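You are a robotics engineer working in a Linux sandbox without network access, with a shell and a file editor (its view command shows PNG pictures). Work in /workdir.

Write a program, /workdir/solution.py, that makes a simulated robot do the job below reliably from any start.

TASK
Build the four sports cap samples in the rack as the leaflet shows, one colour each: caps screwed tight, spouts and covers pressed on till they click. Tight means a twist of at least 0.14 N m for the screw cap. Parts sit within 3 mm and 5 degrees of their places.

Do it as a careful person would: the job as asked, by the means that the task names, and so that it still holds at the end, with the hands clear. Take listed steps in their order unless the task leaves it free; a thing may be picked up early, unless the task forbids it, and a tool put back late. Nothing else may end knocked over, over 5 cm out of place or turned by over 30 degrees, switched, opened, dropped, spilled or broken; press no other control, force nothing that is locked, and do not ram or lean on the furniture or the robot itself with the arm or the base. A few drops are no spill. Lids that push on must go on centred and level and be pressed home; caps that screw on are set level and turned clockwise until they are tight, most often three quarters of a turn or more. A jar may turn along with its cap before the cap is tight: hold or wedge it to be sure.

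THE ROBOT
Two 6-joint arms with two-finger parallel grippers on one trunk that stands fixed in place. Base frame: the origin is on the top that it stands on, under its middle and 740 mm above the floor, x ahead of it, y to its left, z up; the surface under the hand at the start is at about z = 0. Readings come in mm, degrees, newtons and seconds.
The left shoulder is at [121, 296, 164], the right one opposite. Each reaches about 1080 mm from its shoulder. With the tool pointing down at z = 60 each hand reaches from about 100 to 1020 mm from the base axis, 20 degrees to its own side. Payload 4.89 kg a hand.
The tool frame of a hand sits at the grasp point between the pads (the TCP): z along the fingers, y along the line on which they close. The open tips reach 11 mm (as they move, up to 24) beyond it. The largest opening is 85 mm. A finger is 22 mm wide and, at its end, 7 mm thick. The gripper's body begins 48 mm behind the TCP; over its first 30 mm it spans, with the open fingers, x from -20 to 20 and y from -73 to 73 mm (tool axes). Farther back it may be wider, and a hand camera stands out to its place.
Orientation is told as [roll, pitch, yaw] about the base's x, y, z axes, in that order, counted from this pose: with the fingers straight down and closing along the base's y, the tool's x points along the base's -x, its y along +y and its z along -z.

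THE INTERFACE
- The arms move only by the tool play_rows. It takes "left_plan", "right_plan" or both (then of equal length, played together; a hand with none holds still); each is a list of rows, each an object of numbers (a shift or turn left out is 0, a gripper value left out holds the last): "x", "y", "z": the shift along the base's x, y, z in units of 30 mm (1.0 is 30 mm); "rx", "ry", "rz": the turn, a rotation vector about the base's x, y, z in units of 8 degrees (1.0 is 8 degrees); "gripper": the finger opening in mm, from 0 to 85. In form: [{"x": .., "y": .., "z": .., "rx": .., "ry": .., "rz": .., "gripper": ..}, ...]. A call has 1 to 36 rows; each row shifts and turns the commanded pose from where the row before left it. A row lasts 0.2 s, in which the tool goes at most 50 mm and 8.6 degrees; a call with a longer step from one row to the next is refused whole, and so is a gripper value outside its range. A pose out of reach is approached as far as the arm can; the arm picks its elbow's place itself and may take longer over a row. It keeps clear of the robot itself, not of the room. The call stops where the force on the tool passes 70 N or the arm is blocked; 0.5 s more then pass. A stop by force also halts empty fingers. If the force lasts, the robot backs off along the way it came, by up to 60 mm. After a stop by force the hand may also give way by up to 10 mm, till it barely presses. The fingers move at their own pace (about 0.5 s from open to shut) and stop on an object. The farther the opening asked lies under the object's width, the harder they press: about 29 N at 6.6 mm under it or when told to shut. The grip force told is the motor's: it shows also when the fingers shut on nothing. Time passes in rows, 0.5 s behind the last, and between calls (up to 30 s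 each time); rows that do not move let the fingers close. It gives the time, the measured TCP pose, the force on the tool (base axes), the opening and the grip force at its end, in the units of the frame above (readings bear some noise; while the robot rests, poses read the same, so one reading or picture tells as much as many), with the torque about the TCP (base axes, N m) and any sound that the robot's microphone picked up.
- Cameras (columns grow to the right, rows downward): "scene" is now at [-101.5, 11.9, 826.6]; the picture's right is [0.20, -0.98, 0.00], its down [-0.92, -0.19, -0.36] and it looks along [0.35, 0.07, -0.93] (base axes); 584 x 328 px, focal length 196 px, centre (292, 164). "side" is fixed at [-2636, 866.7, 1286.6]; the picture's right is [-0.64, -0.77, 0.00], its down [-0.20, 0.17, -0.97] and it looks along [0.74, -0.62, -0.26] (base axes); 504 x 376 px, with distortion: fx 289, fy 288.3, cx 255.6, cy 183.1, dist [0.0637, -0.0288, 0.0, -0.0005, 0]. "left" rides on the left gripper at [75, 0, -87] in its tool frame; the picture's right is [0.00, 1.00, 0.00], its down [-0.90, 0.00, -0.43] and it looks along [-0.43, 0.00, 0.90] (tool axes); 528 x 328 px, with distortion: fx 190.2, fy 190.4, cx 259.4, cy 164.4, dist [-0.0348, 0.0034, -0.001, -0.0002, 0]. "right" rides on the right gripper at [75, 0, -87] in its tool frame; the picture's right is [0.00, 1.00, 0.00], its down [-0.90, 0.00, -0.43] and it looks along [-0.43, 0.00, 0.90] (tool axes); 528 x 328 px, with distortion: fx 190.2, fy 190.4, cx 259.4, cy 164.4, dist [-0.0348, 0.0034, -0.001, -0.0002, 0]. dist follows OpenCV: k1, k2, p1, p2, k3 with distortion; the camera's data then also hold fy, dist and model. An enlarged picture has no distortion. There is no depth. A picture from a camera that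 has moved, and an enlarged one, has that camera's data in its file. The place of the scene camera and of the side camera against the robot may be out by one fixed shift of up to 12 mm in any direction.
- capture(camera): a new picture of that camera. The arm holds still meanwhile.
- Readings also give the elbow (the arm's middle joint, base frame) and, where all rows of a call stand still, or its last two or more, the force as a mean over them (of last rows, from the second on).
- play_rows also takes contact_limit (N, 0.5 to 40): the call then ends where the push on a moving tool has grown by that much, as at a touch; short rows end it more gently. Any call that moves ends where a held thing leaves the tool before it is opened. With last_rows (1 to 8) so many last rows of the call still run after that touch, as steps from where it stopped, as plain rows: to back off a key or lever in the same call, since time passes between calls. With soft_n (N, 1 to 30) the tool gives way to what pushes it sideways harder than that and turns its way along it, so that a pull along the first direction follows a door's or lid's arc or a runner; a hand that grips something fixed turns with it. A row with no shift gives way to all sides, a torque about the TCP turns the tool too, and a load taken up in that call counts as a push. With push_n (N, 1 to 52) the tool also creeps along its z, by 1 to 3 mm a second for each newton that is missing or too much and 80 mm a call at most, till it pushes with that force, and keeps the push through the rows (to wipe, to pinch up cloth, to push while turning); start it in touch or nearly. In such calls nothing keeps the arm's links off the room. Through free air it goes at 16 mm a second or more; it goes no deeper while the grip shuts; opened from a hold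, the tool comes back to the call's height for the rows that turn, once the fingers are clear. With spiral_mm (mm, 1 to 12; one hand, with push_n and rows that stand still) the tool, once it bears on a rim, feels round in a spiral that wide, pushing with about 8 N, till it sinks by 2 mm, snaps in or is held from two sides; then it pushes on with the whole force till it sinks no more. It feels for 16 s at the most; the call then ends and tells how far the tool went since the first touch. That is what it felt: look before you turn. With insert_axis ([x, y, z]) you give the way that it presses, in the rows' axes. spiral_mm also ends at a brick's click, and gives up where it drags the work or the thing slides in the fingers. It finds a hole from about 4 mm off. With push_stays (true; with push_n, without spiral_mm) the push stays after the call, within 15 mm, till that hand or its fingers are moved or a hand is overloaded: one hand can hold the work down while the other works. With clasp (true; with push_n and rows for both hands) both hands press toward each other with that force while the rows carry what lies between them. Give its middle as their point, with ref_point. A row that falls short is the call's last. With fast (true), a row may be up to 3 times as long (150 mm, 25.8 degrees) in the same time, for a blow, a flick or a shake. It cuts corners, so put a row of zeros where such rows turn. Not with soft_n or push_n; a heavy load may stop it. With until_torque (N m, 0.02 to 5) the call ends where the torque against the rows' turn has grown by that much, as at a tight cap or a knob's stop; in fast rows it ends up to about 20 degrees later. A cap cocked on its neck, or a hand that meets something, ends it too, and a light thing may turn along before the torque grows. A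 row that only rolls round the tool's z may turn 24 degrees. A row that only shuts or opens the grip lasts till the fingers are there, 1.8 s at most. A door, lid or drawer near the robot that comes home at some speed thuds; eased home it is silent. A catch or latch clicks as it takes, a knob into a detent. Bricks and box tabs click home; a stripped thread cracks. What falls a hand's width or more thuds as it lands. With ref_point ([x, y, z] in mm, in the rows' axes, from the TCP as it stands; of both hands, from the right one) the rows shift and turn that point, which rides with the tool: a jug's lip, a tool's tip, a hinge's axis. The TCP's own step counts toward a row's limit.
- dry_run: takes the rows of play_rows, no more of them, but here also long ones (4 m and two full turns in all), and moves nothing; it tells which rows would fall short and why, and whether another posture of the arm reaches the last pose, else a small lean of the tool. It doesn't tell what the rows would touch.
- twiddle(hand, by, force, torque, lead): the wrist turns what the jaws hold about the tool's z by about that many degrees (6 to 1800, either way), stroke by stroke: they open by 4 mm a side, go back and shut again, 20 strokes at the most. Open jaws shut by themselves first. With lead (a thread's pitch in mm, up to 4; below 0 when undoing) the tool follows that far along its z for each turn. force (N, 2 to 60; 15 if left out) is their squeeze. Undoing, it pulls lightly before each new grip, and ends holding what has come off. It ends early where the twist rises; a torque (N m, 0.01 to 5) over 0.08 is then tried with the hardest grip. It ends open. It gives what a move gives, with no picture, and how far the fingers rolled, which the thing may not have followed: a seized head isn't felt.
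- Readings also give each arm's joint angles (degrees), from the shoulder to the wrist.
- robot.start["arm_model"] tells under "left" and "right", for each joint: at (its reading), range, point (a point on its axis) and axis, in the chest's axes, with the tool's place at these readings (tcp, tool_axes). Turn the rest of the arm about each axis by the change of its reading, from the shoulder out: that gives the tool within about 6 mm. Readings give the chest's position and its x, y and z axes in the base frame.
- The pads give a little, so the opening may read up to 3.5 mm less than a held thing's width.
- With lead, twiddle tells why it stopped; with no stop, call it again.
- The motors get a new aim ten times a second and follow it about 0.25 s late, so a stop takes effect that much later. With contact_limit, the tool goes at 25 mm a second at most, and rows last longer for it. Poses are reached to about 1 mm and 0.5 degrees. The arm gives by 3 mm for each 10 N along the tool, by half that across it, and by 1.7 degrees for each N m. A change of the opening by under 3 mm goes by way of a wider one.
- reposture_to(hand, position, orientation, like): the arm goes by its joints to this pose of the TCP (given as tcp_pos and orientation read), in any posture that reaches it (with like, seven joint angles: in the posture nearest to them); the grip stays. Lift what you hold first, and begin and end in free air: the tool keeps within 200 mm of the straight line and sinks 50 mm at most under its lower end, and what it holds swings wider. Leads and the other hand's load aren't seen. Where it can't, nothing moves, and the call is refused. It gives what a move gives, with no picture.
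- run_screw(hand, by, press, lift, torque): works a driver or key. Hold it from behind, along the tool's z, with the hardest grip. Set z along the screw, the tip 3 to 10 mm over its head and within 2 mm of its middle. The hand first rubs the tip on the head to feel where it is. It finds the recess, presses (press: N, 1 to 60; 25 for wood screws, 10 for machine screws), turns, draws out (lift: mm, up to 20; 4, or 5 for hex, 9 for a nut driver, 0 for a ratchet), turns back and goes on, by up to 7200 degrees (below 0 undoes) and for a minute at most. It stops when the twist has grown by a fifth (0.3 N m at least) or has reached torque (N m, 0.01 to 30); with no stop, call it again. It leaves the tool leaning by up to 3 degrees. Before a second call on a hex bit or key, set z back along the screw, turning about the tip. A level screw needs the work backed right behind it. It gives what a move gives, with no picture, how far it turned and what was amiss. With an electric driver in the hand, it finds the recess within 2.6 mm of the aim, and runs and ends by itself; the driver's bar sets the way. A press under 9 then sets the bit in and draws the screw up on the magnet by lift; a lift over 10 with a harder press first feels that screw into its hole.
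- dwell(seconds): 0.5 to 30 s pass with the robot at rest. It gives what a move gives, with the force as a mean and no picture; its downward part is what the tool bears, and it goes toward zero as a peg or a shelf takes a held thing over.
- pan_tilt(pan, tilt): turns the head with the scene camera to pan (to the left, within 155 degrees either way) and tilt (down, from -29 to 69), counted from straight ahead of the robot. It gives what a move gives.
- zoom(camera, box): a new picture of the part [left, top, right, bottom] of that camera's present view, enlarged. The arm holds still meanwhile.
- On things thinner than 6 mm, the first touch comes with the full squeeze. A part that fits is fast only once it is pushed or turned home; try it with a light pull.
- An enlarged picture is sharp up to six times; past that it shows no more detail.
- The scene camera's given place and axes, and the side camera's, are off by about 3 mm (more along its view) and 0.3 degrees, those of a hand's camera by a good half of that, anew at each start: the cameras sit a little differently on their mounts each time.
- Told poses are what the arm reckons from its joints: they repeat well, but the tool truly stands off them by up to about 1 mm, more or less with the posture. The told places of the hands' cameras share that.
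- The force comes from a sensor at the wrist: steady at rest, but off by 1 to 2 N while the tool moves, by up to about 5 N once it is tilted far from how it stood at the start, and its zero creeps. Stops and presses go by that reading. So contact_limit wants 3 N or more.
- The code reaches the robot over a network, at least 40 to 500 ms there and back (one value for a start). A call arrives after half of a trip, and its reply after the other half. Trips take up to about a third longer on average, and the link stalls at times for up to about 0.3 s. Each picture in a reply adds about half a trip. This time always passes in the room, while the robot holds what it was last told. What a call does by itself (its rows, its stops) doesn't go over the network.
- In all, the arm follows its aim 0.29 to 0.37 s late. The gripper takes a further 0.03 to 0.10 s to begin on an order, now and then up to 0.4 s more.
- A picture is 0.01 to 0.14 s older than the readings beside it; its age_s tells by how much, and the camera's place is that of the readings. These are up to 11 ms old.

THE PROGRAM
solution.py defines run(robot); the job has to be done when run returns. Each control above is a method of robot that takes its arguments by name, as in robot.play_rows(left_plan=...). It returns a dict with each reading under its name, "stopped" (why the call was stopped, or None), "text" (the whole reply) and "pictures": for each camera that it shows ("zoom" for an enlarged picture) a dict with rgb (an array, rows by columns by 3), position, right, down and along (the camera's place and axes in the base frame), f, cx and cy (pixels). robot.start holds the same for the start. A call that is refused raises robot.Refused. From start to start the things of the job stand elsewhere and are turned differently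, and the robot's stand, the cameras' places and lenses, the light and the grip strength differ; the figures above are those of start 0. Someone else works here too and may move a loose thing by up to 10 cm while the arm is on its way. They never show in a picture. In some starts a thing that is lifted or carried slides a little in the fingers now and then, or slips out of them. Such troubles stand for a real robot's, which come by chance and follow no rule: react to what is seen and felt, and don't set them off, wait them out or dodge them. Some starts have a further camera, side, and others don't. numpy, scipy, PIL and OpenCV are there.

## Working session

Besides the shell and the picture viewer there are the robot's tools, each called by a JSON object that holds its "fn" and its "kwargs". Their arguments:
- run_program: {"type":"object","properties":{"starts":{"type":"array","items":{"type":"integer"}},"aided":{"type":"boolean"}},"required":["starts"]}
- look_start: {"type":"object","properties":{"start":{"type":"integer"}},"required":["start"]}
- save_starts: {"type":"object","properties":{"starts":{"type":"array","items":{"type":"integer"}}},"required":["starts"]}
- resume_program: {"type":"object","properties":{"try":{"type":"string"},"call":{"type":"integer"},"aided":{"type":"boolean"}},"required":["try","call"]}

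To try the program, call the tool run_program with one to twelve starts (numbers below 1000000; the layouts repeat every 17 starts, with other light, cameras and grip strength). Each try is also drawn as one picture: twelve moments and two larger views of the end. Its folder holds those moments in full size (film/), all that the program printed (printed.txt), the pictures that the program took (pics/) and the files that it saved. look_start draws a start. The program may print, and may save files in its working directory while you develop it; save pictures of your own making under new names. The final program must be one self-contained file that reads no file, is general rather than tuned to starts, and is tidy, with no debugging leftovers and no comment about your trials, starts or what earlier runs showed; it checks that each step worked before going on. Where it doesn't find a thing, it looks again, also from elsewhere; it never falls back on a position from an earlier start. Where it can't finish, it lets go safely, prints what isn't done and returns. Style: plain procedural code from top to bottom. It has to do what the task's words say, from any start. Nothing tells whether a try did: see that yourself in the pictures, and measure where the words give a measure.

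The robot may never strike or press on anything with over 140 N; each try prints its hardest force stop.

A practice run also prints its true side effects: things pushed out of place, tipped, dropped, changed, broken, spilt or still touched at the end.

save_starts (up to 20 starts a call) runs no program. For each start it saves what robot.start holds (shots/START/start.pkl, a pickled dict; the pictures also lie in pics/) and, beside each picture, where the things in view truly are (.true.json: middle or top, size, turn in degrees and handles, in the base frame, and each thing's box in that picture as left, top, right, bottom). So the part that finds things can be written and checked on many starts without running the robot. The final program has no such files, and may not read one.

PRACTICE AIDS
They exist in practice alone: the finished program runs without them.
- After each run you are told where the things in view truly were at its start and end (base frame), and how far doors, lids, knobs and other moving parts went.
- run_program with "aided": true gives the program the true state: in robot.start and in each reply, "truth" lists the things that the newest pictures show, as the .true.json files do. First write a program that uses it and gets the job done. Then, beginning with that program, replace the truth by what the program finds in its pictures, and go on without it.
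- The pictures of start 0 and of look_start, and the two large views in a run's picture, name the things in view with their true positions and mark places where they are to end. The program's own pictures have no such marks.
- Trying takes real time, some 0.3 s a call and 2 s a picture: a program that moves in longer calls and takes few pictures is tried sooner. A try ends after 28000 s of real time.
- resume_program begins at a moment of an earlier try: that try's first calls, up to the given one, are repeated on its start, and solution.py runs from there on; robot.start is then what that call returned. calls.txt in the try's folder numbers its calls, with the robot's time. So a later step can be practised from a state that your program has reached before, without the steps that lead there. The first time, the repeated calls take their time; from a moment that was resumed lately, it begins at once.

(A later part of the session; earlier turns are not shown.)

```bash
cd /workdir && cat src/20_motion.py src/30_picture.py
```

```text
# ---------------------------------------------------------------- moving the arms

class Trouble(Exception):
    """A step did not go as planned."""


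def order(name, **arguments):
    """Call the robot and keep its newest readings."""
    try:
        reply = getattr(state["robot"], name)(**arguments)
    except state["robot"].Refused as refusal:
        raise Trouble(str(refusal))
    if "left_tcp_pos" in reply:
        state["readings"] = reply
    return reply


def reading(hand, name):
    return np.array(state["readings"][f"{hand}_{name}"], float)


def joints_of(hand):
    return np.delete(reading(hand, "joint angles"), 2)


def opening_of(hand):
    return float(reading(hand, "opening"))


def pose_of(hand):
    turn = Rotation.from_euler("xyz", reading(hand, "orientation"), degrees=True).as_matrix()
    return reading(hand, "tcp_pos"), turn @ FINGERS_DOWN


def aim_of(hand):
    """The commanded pose, from which the next row starts."""
    return state["aim"].get(hand) or pose_of(hand)


def other(hand):
    return "left" if hand == "right" else "right"


def turn_between(axes_from, axes_to):
    return np.degrees(Rotation.from_matrix(axes_to @ axes_from.T).as_rotvec())


def follow(hand, poses, grip=None, **options):
    """Play one row for each pose. Gives the reason why the arm stopped early, or None."""
    rows, last = [], aim_of(hand)
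    for pose in poses:
        step = np.r_[(pose[0] - last[0]) / 30, turn_between(last[1], pose[1]) / 8]
        rows.append(dict(zip(("x", "y", "z", "rx", "ry", "rz"), map(float, step))))
        last = pose
    if grip is not None:
        rows[0]["gripper"] = float(grip)
    for first in range(0, len(rows), 36):
        reply = order("play_rows", **{f"{hand}_plan": rows[first:first + 36]}, **options)
        state["sounds"] += str(reply.get("heard", ""))
        stop = reply["stopped"] or next((key for key in reply if "out of reach" in key), None)
        if stop:
            state["aim"][hand] = None
            return stop
    state["aim"][hand] = None if "push_n" in options else last
    return None


def line(start, tcp, axes, step=30.0, turn=7.0):
    """Evenly spaced poses along a straight move."""
    shift, twist = tcp - start[0], turn_between(start[1], axes)
    count = max(1, int(np.ceil(max(np.linalg.norm(shift) / step, np.linalg.norm(twist) / turn))))
    return [(start[0] + shift * t, Rotation.from_rotvec(twist * t, degrees=True).as_matrix() @ start[1])
            for t in np.arange(1, count + 1) / count]


def slide(hand, tcp, axes=None, step=30.0, rest=0, **options):
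    """A straight move, then some rows at rest. Gives the reason why the arm stopped early, or None."""
    start = aim_of(hand)
    poses = line(start, np.asarray(tcp, float), start[1] if axes is None else axes, step)
    return follow(hand, poses + poses[-1:] * rest, **options)


def must(stop):
    if stop:
        raise Trouble(stop)


def settle_at(hand, tcp, axes):
    """Go to a nearby pose and trim away what the joints' friction leaves over."""
    must(slide(hand, tcp, axes, step=10, rest=2))
    for _ in range(2):
        at, turned = pose_of(hand)
        if np.linalg.norm((tcp - at)[:2]) < 0.5:
            break
        aim = aim_of(hand)
        twist = Rotation.from_rotvec(0.5 * turn_between(turned, axes), degrees=True).as_matrix()
        must(slide(hand, aim[0] + 0.7 * (tcp - at), twist @ aim[1], rest=2))


def set_grip(hand, opening):
    order("play_rows", **{f"{hand}_plan": [{"gripper": float(opening)}]})
    return opening_of(hand)


def between(a, b, step=2.5):
    count = max(1, int(np.ceil(np.abs((b - a) * JOINT_SWEEP).max() / step)))
    return a + (b - a) * (np.arange(1, count + 1) / count)[:, None]


def find_path(hand, start, goal, opening, scene, load):
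    """Corners of a clear joint path: two random trees grown toward each other, then pulled straight."""
    ends = np.array([start, goal])
    room_at_ends = clearance(hand, ends, opening, scene, load)
    wanted = 12 + 8 * (state["troubles"] % 4)

    def free_part(a, b):
        points = between(a, b)
        from_ends = np.linalg.norm((points[:, None] - ends) * JOINT_SWEEP, axis=2)
        need = np.minimum((room_at_ends - 2 + 0.4 * from_ends).min(1), wanted)
        good = clearance(hand, points, opening, scene, load) >= need
        return points[:len(points) if good.all() else int(np.argmin(good))], good.all()

    def is_free(a, b):
        return free_part(a, b)[1]

    def grow(tree, target):
        nodes, parents = tree
        near = int(np.argmin(np.linalg.norm((np.array(nodes) - target) * JOINT_SWEEP, axis=1)))
        points, arrived = free_part(nodes[near], target)
        for point in list(points[:-1][::-6][::-1]) + [target] * int(arrived):
            nodes.append(point)
            parents.append(near)
            near = len(nodes) - 1
        return arrived

    def branch(tree):
        path, i = [], len(tree[0]) - 1
        while i >= 0:
            path.append(tree[0][i])
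            i = tree[1][i]
        return path

    if is_free(start, goal):
        return [start, goal]
    random = state["random"]
    trees = [([start], [-1]), ([goal], [-1])]
    for attempt in range(2500):
        mine, theirs = trees[attempt % 2], trees[1 - attempt % 2]
        around = start + (goal - start) * random.uniform() if attempt % 4 < 2 else random.choice(mine[0])
        target = around + random.normal(size=6) * min(12 + attempt / 12, 45)
        target[1:3] -= random.uniform(0, 25, 2)
        size = len(mine[0])
        grow(mine, np.clip(target, JOINT_LOW + 5, JOINT_HIGH - 5))
        if len(mine[0]) > size and grow(theirs, mine[0][-1]):
            break
    else:
        raise Trouble(f"no clear way for the {hand} arm")
    path = branch(trees[0])[::-1] + branch(trees[1])[1:]
    corners, i = [start], 0
    while i < len(path) - 1:
        i = next((j for j in range(len(path) - 1, i + 1, -1) if is_free(path[i], path[j])), i + 1)
        corners.append(path[i])
    return corners


def travel(hand, goal, grip=None):
    """Move an arm to a posture along a clear path."""
    start = joints_of(hand)
    if np.linalg.norm(aim_of(hand)[0] - pose_of(hand)[0]) > 1.5:
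        state["aim"][hand] = None
    opening = opening_of(hand) if grip is None else max(grip, opening_of(hand))
    corners = find_path(hand, start, goal, opening, scene_for(hand, state["floor"]), load_of(hand))
    poses = []
    for a, b in zip(corners, corners[1:]):
        f = forward(hand, between(a, b, 1.0))
        shift = np.linalg.norm(np.diff(f["tcp"], axis=0), axis=1).max(initial=0)
        twist = np.linalg.norm(np.diff(f["axes"], axis=0), axis=(1, 2)).max(initial=0) * 40.6
        count = int(np.ceil(len(f["tcp"]) * max(shift / 44, twist / 8, 0.11)))
        f = forward(hand, a + np.outer(np.r_[1:count + 1, count] / count, b - a))
        for pose in zip(f["tcp"], f["axes"]):
            poses += line(poses[-1] if poses else aim_of(hand), *pose, step=48, turn=8.5)
    must(follow(hand, poses + poses[-1:], grip))
    if np.abs(joints_of(hand) - goal).max() > 6:
        raise Trouble(f"the {hand} arm is not in the planned posture")
# ---------------------------------------------------------------- pictures and edge fitting

def camera_at(tcp, axes, mount):
    """Place and axes (right, down, along) of a hand camera; mount holds its place and turn in tool axes."""
    return tcp + axes @ mount[:3], axes @ Rotation.from_rotvec(mount[3:], degrees=True).as_matrix()


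def prepare(hand, reply):
    """A picture with its camera, a colour label for each pixel and the image gradients."""
    rgb = np.asarray(reply["rgb"], np.float32)
    picture = {"hand": hand, "tool": pose_of(hand), "f": reply["f"], "size": np.array(rgb.shape[1::-1]),
               "centre": np.array([reply["cx"], reply["cy"]]) - 0.5}
    picture["eye"], picture["axes"] = camera_at(*picture["tool"], state["mount"][hand])
    robot = MAST + [part for h in HANDS for part in arm_capsules(h, joints_of(h), opening_of(h))]
    centres, radii, _ = beads(robot)
    apart = np.linalg.norm(centres - picture["eye"], axis=1) > radii + 22
    picture["robot"] = centres[apart], radii[apart]

    smooth = cv2.GaussianBlur(rgb, (0, 0), 0.9)
    logs = np.log(smooth + 12)
    chroma = logs[..., [0, 2]] - logs[..., [1]]
    greenish = (np.abs(chroma.sum(2) + 0.33) < 0.18) & (np.abs(chroma[..., 0] - chroma[..., 1]) < 0.45)
    chroma -= np.median(chroma[greenish], axis=0) if greenish.mean() > 0.02 else (-0.15, -0.14)
    shades = np.array(list(SHADES.values()), np.float32)
    picture["label"] = ((chroma[:, :, None] - shades) ** 2).sum(3).argmin(2)
    picture["light"], picture["tint"] = smooth.mean(2), np.linalg.norm(chroma, axis=2)

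    scale = cv2.blur(picture["light"], (9, 9))[..., None] + 40
    gx, gy = (cv2.Sobel(smooth, cv2.CV_32F, *way) / 8 / scale for way in ((1, 0), (0, 1)))
    picture["slopes"] = np.dstack([(gx * gx).sum(2), 2 * (gx * gy).sum(2), (gy * gy).sum(2)])
    return picture


def project(picture, points):
    seen = (np.asarray(points, float) - picture["eye"]) @ picture["axes"]
    return picture["centre"] + picture["f"] * seen[..., :2] / np.maximum(seen[..., 2:], 1.0)


def at_height(picture, pixels, z):
    flat = (np.asarray(pixels, float) - picture["centre"]) / picture["f"]
    rays = flat @ picture["axes"][:, :2].T + picture["axes"][:, 2]
    return picture["eye"] + rays * (z - picture["eye"][2]) / rays[..., 2:]


def in_frame(picture, pixels, border=2):
    return ((pixels > border) & (pixels < picture["size"] - 1 - border)).all(-1)


def sample(image, pixels):
    """The image's values at the pixels nearest to these places."""
    index = np.clip(np.rint(pixels), 0, np.array(image.shape[1::-1]) - 1).astype(int)
    return image[index[..., 1], index[..., 0]]


def hidden(eye, points, spheres):
    """Which points lie behind one of the spheres (centres, radii), seen from the eye."""
    rays = (points - eye).astype(np.float32)
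    reach = np.linalg.norm(rays, axis=1, keepdims=True)
    centres = (spheres[0] - eye).astype(np.float32)
    along = (rays / reach) @ centres.T
    nearest = np.clip(along, 0, reach)
    return ((centres ** 2).sum(1) - nearest * (2 * along - nearest) < spheres[1] ** 2).any(1)


def frame_of(axis, toward):
    first = np.cross(np.cross(axis, toward), axis)
    first = unit(first if np.linalg.norm(first) > 1e-6 else np.cross(axis, [0.6, 0.8, 0.1]))
    return first, np.cross(axis, first)


def circle(centre, first, second, radius, count):
    """Points on a circle and its direction at each of them."""
    angles = np.linspace(0, 2 * np.pi, count, endpoint=False)[:, None]
    return (centre + radius * (np.cos(angles) * first + np.sin(angles) * second),
            np.cos(angles) * second - np.sin(angles) * first)


def stroke(a, b, count):
    return a + (b - a) * (np.arange(count)[:, None] + 0.5) / count, np.tile(unit(b - a), (count, 1))


def is_inside(kind, foot, axis, points, shrink=0.0):
    heights, radii = np.array(PROFILE[kind], float).T
    height = (points - foot) @ axis
    radius = np.linalg.norm(points - foot - height[..., None] * axis, axis=-1)
    limit = np.interp(height, heights + 1e-3 * np.arange(len(heights)), radii, left=0, right=0)
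    return (radius < limit - shrink) & (height < heights[-1] - shrink) & (height > shrink)


def part_edges(kind, foot, axis, eye):
    """A part's rims and side contours as points, directions and whether the part leaves them in sight."""
    first, second = frame_of(axis, eye - foot)
    pieces = [circle(foot + height * axis, first, second, radius, int(16 + 2.5 * radius))
              for height, radius in RIMS[kind]]
    real = [np.ones(len(points), bool) for points, _ in pieces]
    away, above = (eye - foot) @ first, (eye - foot) @ axis
    for (h0, r0), (h1, r1) in zip(PROFILE[kind], PROFILE[kind][1:]):
        for side in (-1, 1) if h1 > h0 else ():
            cosine = (r0 + (above - h0) * (r1 - r0) / (h1 - h0)) / max(away, 1e-3)
            turn = side * np.arccos(np.clip(cosine, -1, 1))
            out = np.cos(turn) * first + np.sin(turn) * second
            count = int(np.ceil(np.hypot(h1 - h0, r1 - r0) / 1.7))
            pieces.append(stroke(foot + h0 * axis + r0 * out, foot + h1 * axis + r1 * out, count))
            real.append(np.full(count, abs(cosine) < 0.97))
    points, directions = (np.concatenate(column) for column in zip(*pieces))
    rays = points[:, None] + unit(eye - points)[:, None] * (1.2 * 1.4 ** np.arange(13))[:, None]
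    return points, directions, np.concatenate(real) & ~is_inside(kind, foot, axis, rays, 0.1).any(1)


def on_rack(rack, x, y=0.0, z=0.0):
    """A point given in the rack's own axes; rack is (x, y, yaw)."""
    return np.array([rack[0], rack[1], z]) + x * heading(rack[2]) + y * heading(rack[2] + 90)


def joined(pieces):
    points, directions = (np.concatenate(column) for column in zip(*pieces))
    return points, directions, np.ones(len(points), bool)


def rectangle(place, x, y, size):
    corners = [on_rack(place, x + size[0] * a / 2, y + size[1] * b / 2, size[2])
               for a, b in ((-1, -1), (1, -1), (1, 1), (-1, 1), (-1, -1))]
    return [stroke(a, b, int(3 + size[i % 2] / 5)) for i, (a, b) in enumerate(zip(corners, corners[1:]))]


def outline_edges(place, size):
    return joined(rectangle(place, 0, 0, size))


def rack_edges(rack):
    """The outline of the rack's top, its holes and its tags."""
    pieces = rectangle(rack, 0, 0, RACK_SIZE)
    for x in HOLES:
        pieces += rectangle(rack, x, TAG_SIDE, TAG_SIZE)
        pieces.append(circle(on_rack(rack, x, 0, RACK_SIZE[2]), heading(rack[2]), heading(rack[2] + 90), HOLE_RADIUS, 28))
    return joined(pieces)


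def edge_strength(picture, pixels, normals):
    """How strongly the picture changes across edges with these normals."""
    weights = np.stack([normals[:, 0] ** 2, normals[:, 0] * normals[:, 1], normals[:, 1] ** 2], 1)
    grid = pixels.astype(np.float32)
    slopes = cv2.remap(picture["slopes"], grid[..., 0], grid[..., 1], cv2.INTER_LINEAR)
    return np.sqrt(np.maximum((slopes * weights).sum(2), 0))


def linearise(model, values, spread):
    """For each picture: the model's visible edge pixels, their normals and how they move with each value."""
    views = model(values)
    moved = [model(values + 0.01 * step) for step in np.diag(spread)]
    for i, (picture, points, directions, visible) in enumerate(views):
        pixels = project(picture, points)
        visible = visible & in_frame(picture, pixels, 4) & ~hidden(picture["eye"], points, picture["robot"])
        if visible.any():
            along = unit(project(picture, points + 0.1 * directions) - pixels)
            shifts = np.stack([project(*view[i][:2]) - pixels for view in moved], 1) / 0.01
            yield picture, pixels[visible], along[visible] @ [[0, 1], [-1, 0]], shifts[visible]


def fit_edges(model, guess, spread, search=0):
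    """Fit values so that the model's edges lie on those in the pictures.

    model(values) gives (picture, points, directions, visible) for each picture. The first `search` values
    are looked for all over their spread. Gives the values and the share of the edge points that were met.
    """
    guess, spread = np.array(guess, float), np.array(spread, float)
    values = guess.copy()
    if search:
        steps = np.linspace(-1, 1, {1: 61, 2: 45}.get(search, 17))
        trials = np.stack(np.meshgrid(*[steps] * search), -1).reshape(-1, search)
        votes = np.zeros(len(trials))
        for picture, pixels, normals, shifts in linearise(model, values, spread):
            strength = edge_strength(picture, pixels + np.einsum("tv,pvx->tpx", trials, shifts[:, :search]), normals)
            votes += (strength / (strength + 0.03)).sum(1)
        values[:search] += trials[np.argmax(votes)] * spread[:search]
    met = 0.0
    for window in (4.0, 3.0, 2.0, 1.5, 1.5):
        offsets = np.linspace(-window - 1, window + 1, int(8 * window + 9))
        rows, errors, weights = [], [], []
        for picture, pixels, normals, shifts in linearise(model, values, spread):
            strength = edge_strength(picture, pixels + offsets[:, None, None] * normals, normals)
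            strength = ndimage.gaussian_filter1d(strength, 1.6, axis=0, mode="nearest")
            peaks = (strength[1:-1] >= strength[:-2]) & (strength[1:-1] > strength[2:])
            best = 1 + np.argmax(peaks * strength[1:-1] * np.exp(-0.5 * (offsets[1:-1, None] / window) ** 2), 0)
            before, peak, after = (strength[best + k, np.arange(len(best))] for k in (-1, 0, 1))
            errors.append(offsets[best] + 0.125 * (after - before) / np.maximum(2 * peak - before - after, 1e-6))
            weights.append(peaks.any(0) * np.clip(peak / 0.012 - 0.5, 0, 1))
            rows.append(np.einsum("pvx,px->pv", shifts, normals))
        if sum(map(len, rows)) < 12:
            return guess, 0.0
        rows, errors, weights = np.concatenate(rows), np.concatenate(errors), np.concatenate(weights)
        step = np.zeros(len(values))
        for width in (1.5 * window, window, 0.7 * window):
            trust = weights * np.maximum(1 - ((errors - rows @ step) / width) ** 2, 0) ** 2
            step = np.linalg.solve((rows.T * trust) @ rows + np.eye(len(values)),
                                   (rows.T * trust) @ errors + (guess - values) / spread)
        values += step * spread
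        met = float(np.mean(weights * (np.abs(errors - rows @ step) < 0.9)))
    return values, met
```

```bash
cd /workdir && cat src/35_world.py src/40_find.py
```

```text
# ---------------------------------------------------------------- what stands where

def length_of(kind):
    return PROFILE[kind][-1][0]


def radius_of(kind):
    return max(radius for _, radius in PROFILE[kind])


def middle_of(kind, pose):
    return pose[0] + pose[1] * length_of(kind) / 2


def part_capsules(kind, foot, axis):
    spans = {"preform": [(11.5, 75, 11.5), (76, 81, 17.5)], "cap": [(9.5, 9.5, 19), (22, 30, 7)],
             "spout": [(9, 9, 12.5)], "cover": [(12, 12, 17.5)]}
    return [(foot + low * axis, foot + high * axis, radius) for low, high, radius in spans[kind]]


def box_at(place, size):
    """The box of a thing that stands on the bench at place (x, y, yaw)."""
    return np.array([place[0], place[1], size[2] / 2]), rot(UP, place[2]), np.array(size) / 2


def hole_of(colour, z):
    return on_rack(state["rack"], state["holes"][colour], 0.0, z)


def sample_capsules(skip=()):
    return [capsule for colour, kind in state["built"] if colour not in skip
            for capsule in part_capsules(kind, hole_of(colour, SEAT[kind]), UP)]


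def rail_capsules():
    """The cradle's two rails with their teeth."""
    cradle = state["cradle"]
    rails = [(on_rack(cradle, -95, y, 8), on_rack(cradle, 95, y, 8), 5) for y in RAILS]
    return rails + [(on_rack(cradle, x + side, y, 12), on_rack(cradle, x + side, y, 24), 4)
                    for x in SLOTS for side in (-15, 15) for y in RAILS]


def load_of(hand):
    """The part in this hand as capsules in tool axes."""
    held = state["held"]
    return part_capsules(held["kind"], held["foot"], held["axis"]) if held and held["hand"] == hand else []


def held_pose():
    """Foot and axis of the held part in the base frame."""
    tcp, axes = pose_of(state["held"]["hand"])
    return tcp + axes @ state["held"]["foot"], axes @ state["held"]["axis"]


def scene_for(hand, floor, skip=(), parked=False):
    """All that an arm has to keep clear of, but for the boxes, samples and parts named in skip."""
    loose = [capsule for key, pose in state["loose"].items() if key not in skip
             for capsule in part_capsules(key[1], *pose)]
    rails = rail_capsules() if "cradle" in state["boxes"] and "cradle" not in skip and floor < 50 else []
    return {"floor": floor, "capsules": MAST + loose + rails + sample_capsules(skip),
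            "boxes": [WALL] + [box for name, box in state["boxes"].items() if name not in skip],
            "arm": arm_capsules(other(hand), parking(other(hand)) if parked else joints_of(other(hand)), 85)}


def can_swing_to(hand, angles):
    """Whether the shoulder can swing to these angles without passing through a sample."""
    pans = np.arange(-170.0, 171, 2)
    f = forward(hand, np.outer(pans, [1, 0, 0, 0, 0, 0]))
    blocked = pans[capsule_gaps(f["shoulder"] + 20 * f["v"], MAST + sample_capsules()).min(1) < SHOULDER_RADIUS + 3]
    now = joints_of(hand)[0]
    return (angles > blocked[blocked < now].max(initial=-180)) & (angles < blocked[blocked > now].min(initial=180))


def hems_in(hand, colour):
    """Whether this sample will stand where the shoulder swings."""
    return "rack" in state["boxes"] and np.hypot(*(hole_of(colour, 0) - ARM_BASE * MIRROR[hand])[:2]) < SHOULDER_SWEEP


def parking(hand):
    """An arm parks on its outer side, unless the samples would shut it in there."""
    inner = any(hems_in(hand, colour) for colour in COLOURS)
    return PARKED[int(inner)] if can_swing_to(hand, PARKED[int(inner), 0]) else PARKED[int(not inner)]


def is_parked(hand):
    return np.abs(joints_of(hand) - parking(hand)).max() < 7


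def go_to(hand, posture, grip=None):
    """Park the other arm, then move this one."""
    if not is_parked(other(hand)):
        travel(other(hand), parking(other(hand)))
    travel(hand, posture, None if load_of(hand) else grip)


def choose(hand, axes, stops, opening, skip=(), load=(), costs=0.0, least=2, turning=False):
    """The best of several ways to visit a place, as (effort, its number, its first posture), or None.

    Each way has its tool axes and the places that the tool passes, with at least this much room. For turning,
    the wrist should be wound back and have room all round.
    """
    scene = scene_for(hand, -10, skip, parked=True)
    joints = np.stack([inverse(hand, stop, axes) for stop in np.swapaxes(stops, 0, 1)], 1)
    room = clearance(hand, joints.reshape(-1, 6), opening, scene, load).reshape(len(axes), -1).min(1)
    smooth = np.abs(np.diff(joints, axis=1)).max((1, 2), initial=0) < 35
    effort = (costs + np.abs((joints[:, 0] - joints_of(hand)) * JOINT_SWEEP).max(1) + 15 * np.maximum(14 - room, 0)
              + 3 * np.maximum(np.abs(joints[:, 0, 4] - 90) - 55, 0))
    if turning:
        effort += 0.5 * CLOCKWISE[hand] * joints[:, 0, 5] + 90 + 600 * np.mean(room < least)
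    effort = np.where(smooth & (room > least) & can_swing_to(hand, joints[:, 0, 0]), effort, np.inf)
    i = int(np.argmin(effort))
    return (effort[i], i, joints[i, 0]) if np.isfinite(effort[i]) else None


def hover_height(axes, load=()):
    """The height of the TCP at which the hand and its load clear all that stands on the bench."""
    centres, radii, _ = beads(hand_capsules(20) + list(load))
    return TRAVEL_FLOOR + 10 - (axes[..., 2, :] @ centres.T - radii).min(-1)


def raise_hand(hand):
    tcp, axes = aim_of(hand)
    height = hover_height(axes, load_of(hand))
    if tcp[2] < height - 2:
        must(slide(hand, [tcp[0], tcp[1], height]))
# ---------------------------------------------------------------- finding things

def bench_points(picture, z):
    """Where the rays of every fourth pixel meet this height."""
    return at_height(picture, np.stack(np.meshgrid(*[np.arange(1.5, side, 4) for side in picture["size"]]), -1), z)


def full_size(picture, mask):
    return cv2.resize(mask.astype(np.float32), tuple(map(int, picture["size"]))) > 0.5


def covered(picture, boxes=(), capsules=()):
    """The pixels that show the robot, one of these things or what lies beyond the bench."""
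    points = bench_points(picture, 0.0)
    shape, points = points.shape[:2], points.reshape(-1, 3)
    known = hidden(picture["eye"], points, behind(picture, capsules)["robot"])
    known |= ((points - picture["eye"]) @ picture["axes"][:, 2] < 0) | (box_gap(points, BENCH) > 0)
    for centre, axes, half in boxes:
        start, rays = (picture["eye"] - centre) @ axes, (points - picture["eye"]) @ axes + 1e-9
        ends = (np.array([-half - 2, half + 2])[:, None] - start) / rays
        known |= np.maximum(ends.min(0).max(1), 0) < np.minimum(ends.max(0).min(1), 1)
    return full_size(picture, known.reshape(shape))


def label_at(picture, labels, points):
    pixels = project(picture, points)
    return np.where(in_frame(picture, pixels, 0), sample(labels, pixels), -1)


def match_patches(pictures, sought, z, patches, count):
    """The places (x, y, yaw) at which a pattern best fits the bench, seen from above at height z.

    Patches are (x, y, half length, half width, weight), with a weight above 0 for a thing, below 0 for bare bench.
    """
    low, high = BENCH[0] - BENCH[2], BENCH[0] + BENCH[2]
    xs, ys = np.arange(low[0], high[0], 4.0), np.arange(low[1], high[1], 4.0)
    cells = np.stack(np.meshgrid(xs, ys, [z], indexing="ij"), -1)[:, :, 0]
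    boxes = [box for name, box in state["boxes"].items() if name != sought]
    labels = np.array([label_at(view, np.where(covered(view, boxes, sample_capsules()), -1, view["label"]), cells)
                       for view in pictures])
    evidence = np.where((labels == 0).any(0), -1, (labels > 0).any(0)).astype(np.float32)
    reach = int(max(np.hypot(abs(p[0]) + p[2], abs(p[1]) + p[3]) for p in patches) / 4) + 1
    offsets = 4.0 * np.stack(np.meshgrid(*[np.arange(-reach, reach + 1)] * 2, indexing="ij"), -1)
    found = []
    for yaw in range(0, 360, 3):
        local = offsets @ rot(UP, yaw)[:2, :2]
        masks = [(np.abs(local - patch[:2]) <= patch[2:4]).all(2) for patch in patches]
        kernel = sum(patch[4] * mask / mask.sum() for patch, mask in zip(patches, masks))
        score = cv2.filter2D(evidence, -1, kernel.astype(np.float32), borderType=cv2.BORDER_CONSTANT)
        i, j = np.unravel_index(np.argmax(score), score.shape)
        found.append((float(score[i, j]), np.array([xs[i], ys[j], yaw])))
    places = []
    for score, place in sorted(found, key=lambda entry: -entry[0]):
        if score > 0.55 * sum(abs(patch[4]) for patch in patches) and len(places) < count and all(
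                np.hypot(*(place - old)[:2]) > 40 or abs((place[2] - old[2] + 180) % 360 - 180) > 30 for old in places):
            places.append(place)
    return places


def island(length, width):
    """The pattern of a block with bare bench around it."""
    x, y = length / 2, width / 2
    return [(0, 0, x, y, 1)] + [patch for side in (-1, 1) for patch in
                                ((0, side * (y + 8), x, 7, -0.3), (side * (x + 8), 0, 7, y, -0.2))]


def find_leaflet(pictures):
    """The leaflet is known by its lower edge, from which it leans back."""
    half = LEAFLET_SIZE[1] / 2
    pattern = [(30, 0, 30, half, 1), (-12, 0, 12, half, -0.5)] + [
        (10, side * (half + 16), 14, 14, -0.3) for side in (-1, 1)]
    for place in match_patches(pictures, "leaflet", 0.0, pattern, 1):
        axes = rot(UP, place[2]) @ rot([0, 1, 0], LEAFLET_LEAN)
        state["boxes"]["leaflet"] = np.r_[place[:2], 0] + axes @ (LEAFLET_SIZE * [0.45, 0, 0.5]), axes, LEAFLET_SIZE / 2


def fit_rack(pictures, guess, spread):
    return fit_edges(lambda rack: [(picture, *rack_edges(rack)) for picture in pictures], guess, spread, 3)


def set_rack(rack):
    state["rack"] = rack
    state["boxes"]["rack"] = box_at(rack, RACK_SIZE)


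def colour_at(pictures, points):
    """The label that most of these points have, or None."""
    labels = np.concatenate([label_at(picture, picture["label"], points)[
        ~hidden(picture["eye"], points, picture["robot"])] for picture in pictures])
    return tuple(SHADES)[np.bincount(labels[labels >= 0]).argmax()] if (labels >= 0).sum() > 3 else None


def find_rack(pictures):
    """Find the rack, and from its tags the hole of each colour."""
    fits = [fit_rack(pictures, place, (14, 14, 4))
            for place in match_patches(pictures, "rack", RACK_SIZE[2], island(*RACK_SIZE[:2]), 6)]
    for rack, met in sorted(fits, key=lambda fit: -fit[1]):
        tags = [colour_at(pictures, stroke(on_rack(rack, x - 15, TAG_SIDE, RACK_SIZE[2]),
                                           on_rack(rack, x + 15, TAG_SIDE, RACK_SIZE[2]), 9)[0]) for x in HOLES]
        if met > 0.3 and set(tags) == set(COLOURS):
            state["holes"] = dict(zip(tags, HOLES))
            set_rack(rack)
            return


def slot_pose(cradle, x):
    """Foot and axis of a preform in the cradle."""
    return on_rack(cradle, x, -length_of("preform") / 2, CRADLE_HEIGHT), heading(cradle[2] + 90)


def fit_cradle(pictures, guess, slots, spread):
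    def model(cradle):
        return [(picture, *edges) for picture in pictures for edges in
                [outline_edges(cradle, CRADLE_SIZE)] +
                [part_edges("preform", *slot_pose(cradle, x), picture["eye"]) for x in slots]]
    return fit_edges(model, guess, spread, 3)


def find_cradle(pictures):
    """Find the cradle and, the first time, the colour of the preform in each of its slots."""
    known = "cradle" in state["boxes"]
    slots = list(state["slots"].values()) if known else SLOTS
    fits = [fit_cradle(pictures, place, slots, (12, 12, 5))
            for place in match_patches(pictures, "cradle", 8.0, island(*CRADLE_SIZE[:2]), 4)]
    for cradle, met in sorted(fits, key=lambda fit: -fit[1]):
        found = {}
        # An empty slot looks grey too, so of two slots with one colour that with the clearer outline counts.
        for x in () if known else sorted(slots, key=lambda x: fit_cradle(pictures, cradle, [x], (1, 1, 0.5))[1]):
            foot, axis = slot_pose(cradle, x)
            colour = colour_at(pictures, stroke(foot + 15 * axis, foot + 65 * axis, 9)[0])
            if colour in COLOURS:
                found[colour] = x
        if met > 0.2 and (known or len(found) > 2):
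            state["slots"].update(found)
            set_cradle(cradle)
            return


def set_cradle(cradle):
    state["cradle"] = cradle
    state["boxes"]["cradle"] = box_at(cradle, CRADLE_SIZE)
    for colour, x in state["slots"].items():
        state["loose"][colour, "preform"] = slot_pose(cradle, x)


def evidence_for(picture, colour):
    """+1 where a loose part of this colour may show, -1 where none does, and 0 where one may be hidden."""
    own, light, boxes = picture["label"] == tuple(SHADES).index(colour), picture["light"], state["boxes"]
    own &= picture["tint"] > 0.5 * ndimage.maximum_filter(picture["tint"] * own, 5) * (colour != "grey")
    cradled = part_capsules("preform", *state["loose"][colour, "preform"]) if colour in state["slots"] else []
    drawings = [(centre - 40 * axes[:, 0], axes, half - (45, 25, 15)) for name, (centre, axes, half) in boxes.items()
                if name == "leaflet"]
    unknown = covered(picture, drawings, sample_capsules() + cradled)
    if "rack" in boxes:
        x, y, _ = np.moveaxis((bench_points(picture, RACK_SIZE[2]) - boxes["rack"][0]) @ boxes["rack"][1], 2, 0)
        marks = (np.abs(x - state["holes"][colour]) < TAG_SIZE[0] / 2 + 3) & (np.abs(y - TAG_SIDE) < TAG_SIZE[1] / 2 + 3)
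        top = full_size(picture, (np.abs(x) < RACK_SIZE[0] / 2 - 2) & (np.abs(y) < RACK_SIZE[1] / 2 - 2))
        sides = covered(picture, [boxes["rack"]]) & ~top
        if colour == "grey":
            marks |= np.min([np.hypot(x - hole, y) for hole in HOLES], 0) < HOLE_RADIUS + 2
        unknown |= full_size(picture, marks) | (sides & (~own | (colour == "grey")))
    # The white rack, cradle and leaflet have the shade of the grey parts, but are paler.
    for box in boxes.values() if colour == "grey" else ():
        region = covered(picture, [box]) & own & ~unknown
        if region.any():
            own &= ~(region & (light > 0.72 * np.percentile(light[region], 70)))
    own = ndimage.binary_fill_holes(own & ~unknown)
    return np.float32(np.where(own, 1, np.where(unknown | (light < 0.35 * np.median(light)), 0, -1)) * ~unknown)


def resting_poses(kind, picture, pixel):
    """The ways in which a part seen at this pixel can rest: the height of its middle and the rise of its axis."""
    poses = LYING[kind] + [(length_of(kind) / 2, rise) for rise in (90, -90) if kind != "preform"]
    near = {name: box_gap(at_height(picture, pixel, 2 * box[2][2] + 12), box) for name, box in state["boxes"].items()}
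    ways = [(z, rise, False) for z, rise in poses]
    if near.get("rack", 99) < 20:
        ways += [(z + RACK_SIZE[2], rise, True) for z, rise in poses]
    if kind == "preform" and min(near.get("rack", 99), near.get("cradle", 99)) < 45:
        ways += [(z, rise, True) for z, rise in ((16, 0), (24, 0), (38, 0), (22, 10), (31, 20), (31, -18))]
    elif near.get("cradle", 99) < 15:
        ways += [(z + 7, rise, True) for z, rise in poses]
    return ways


def silhouette(picture, kind, foot, axis, corner, size):
    """A mask of the part as it would show in a square of the picture."""
    mask = np.zeros((size, size), np.uint8)
    heights, radii = np.array(OUTLINE[kind], float).T[:, :, None, None]
    rings = project(picture, foot + heights * axis + radii * circle(0, *frame_of(axis, UP), 1, 20)[0]) - corner
    for pair in zip(rings, rings[1:]):
        cv2.fillConvexPoly(mask, cv2.convexHull(np.rint(16 * np.concatenate(pair)).astype(np.int32)), 1, cv2.LINE_8, 4)
    return mask


def match_outline(picture, evidence, core, kind, z, axis):
    """Shift a part's outline over a core of its colour. Gives how well it fits at best, up to 1, and its foot."""
    low, high = (np.array([span.start for span in core[::-1]]), np.array([span.stop for span in core[::-1]]))
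    middle = (low + high) // 2
    centre = at_height(picture, middle, z)
    scale = picture["f"] / ((centre - picture["eye"]) @ picture["axes"][:, 2])
    half = min(int(scale * (0.55 * np.hypot(length_of(kind), 2 * radius_of(kind)) + 4)), BORDER - 1)
    inside = silhouette(picture, kind, centre - axis * length_of(kind) / 2, axis, middle - half, 2 * half + 1)
    ring = cv2.dilate(inside, cv2.getStructuringElement(cv2.MORPH_ELLIPSE, (9, 9))) - inside
    pattern = np.float32(inside / inside.sum() - ring / max(ring.sum(), 1)) / 2
    scores = cv2.matchTemplate(evidence[low[1] - half:high[1] + half, low[0] - half:high[0] + half], pattern, cv2.TM_CCORR)
    _, score, _, place = cv2.minMaxLoc(scores)
    return score, at_height(picture, low + place, z) - axis * length_of(kind) / 2


def fit_part(picture, kind, foot, axis, spread=(2.5, 2.5, 6), raised=False):
    """Shift and turn a resting part onto its edges. Gives its foot and axis, and the share of edges met.

    A raised part lies on or against something, so its height and its slope are fitted too.
    """
    middle, spread = middle_of(kind, (foot, axis)), tuple(spread) + (6, 6) * raised
    sight = (middle - picture["eye"]) / (middle - picture["eye"])[2]

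    def pose(values):
        x, y, turn, z, slope = np.r_[values, 0, 0][:5]
        turned = rot(UP, turn) @ rot(frame_of(axis, UP)[1], slope) @ axis
        return middle + [x, y, 0] + z * sight - turned * length_of(kind) / 2, turned

    values, met = fit_edges(lambda values: [(picture, *part_edges(kind, *pose(values), picture["eye"]))],
                            np.zeros(len(spread)), spread, 2)
    return *pose(values), met


def top_is_wrong(picture, kind, foot, axis):
    """A standing spout or cover has to be closed on top when upright, and hollow when upside down."""
    if kind not in ("spout", "cover") or abs(axis[2]) < 0.9:
        return False
    top = foot + length_of(kind) * axis * (axis[2] > 0)
    inner, rim = (sample(picture["light"], project(picture, circle(top, heading(0), heading(90), radius, 24)[0]))
                  for radius in (4.8, min(radius_of(kind) - 0.7, 7.6 if kind == "spout" else 99)))
    return (np.median(inner) < 0.6 * np.percentile(rim, 80)) != (axis[2] < 0)


def guesses_in(picture, colour, kinds):
    """All that the patches of this colour in a picture may be, as (score, kind, foot, axis)."""
    def scale_of(view, pixels):
        return view["f"] / ((at_height(view, pixels, 15.0) - view["eye"]) @ view["axes"][:, 2])

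    shrink = np.clip(1.2 / scale_of(picture, picture["size"] / 2), 0.2, 1.5)
    evidence = np.pad(cv2.resize(evidence_for(picture, colour), None, fx=shrink, fy=shrink, interpolation=cv2.INTER_AREA),
                      BORDER)
    small = {**picture, "f": picture["f"] * shrink, "centre": (picture["centre"] + 0.5) * shrink - 0.5 + BORDER}
    scale = scale_of(small, np.moveaxis(np.indices(evidence.shape)[::-1], 0, 2))
    for core in ndimage.find_objects(ndimage.label(ndimage.distance_transform_edt(evidence > 0) > 5 * np.abs(scale))[0]):
        pixel, matches = [(span.start + span.stop) / 2 for span in core[::-1]], []
        for kind in kinds:
            found = []
            if kind == "preform" and max(scale[core].shape) < 20 * scale[core].mean():
                continue
            for z, rise, raised in resting_poses(kind, small, pixel):
                yaws = [0] if abs(rise) == 90 else range(0, 360, 5 if kind == "preform" else 12)
                axes = [np.cos(np.radians(rise)) * heading(yaw) + np.sin(np.radians(rise)) * UP for yaw in yaws]
                ring = [(*match_outline(small, evidence, core, kind, z, axis), axis, kind, raised) for axis in axes]
                found += [match for i, match in enumerate(ring)
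                          if match[0] >= max(ring[i - 1][0], ring[(i + 1) % len(ring)][0])]
            matches += sorted(found, key=lambda match: -match[0])[:6]
        least = max([0.45] + [match[0] - 0.2 for match in matches])
        for score, foot, axis, kind, raised in matches:
            likely = 0.1 * (axis[2] > 0.99) - 0.08 * raised
            if score + max(likely, 0) > least:
                foot, axis, met = fit_part(picture, kind, foot, axis, raised=raised)
                yield score + met + likely - 0.35 * top_is_wrong(picture, kind, foot, axis), kind, foot, axis, score, met


def find_parts(pictures, colour, least=1.1):
    """The loose parts of one colour that the pictures show, as {kind: (foot, axis)}."""
    held = state["held"] and state["held"]["colour"] == colour and state["held"]["kind"]
    kinds = [kind for kind in KINDS[colour in state["slots"]:] if (colour, kind) not in state["built"] and kind != held]
    guesses, found = [guess for picture in pictures for guess in guesses_in(picture, colour, kinds)], {}
    state["guesses"] = guesses  #DEV
    for score, kind, foot, axis, *_ in sorted(guesses, key=lambda guess: -guess[0]):
        taken = [capsule for name, pose in found.items() for capsule in part_capsules(name, *pose)]
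        if score > least and kind not in found and (not taken or capsule_gaps(middle_of(kind, (foot, axis)), taken).min() > 3):
            found[kind] = foot, axis
    return found
```

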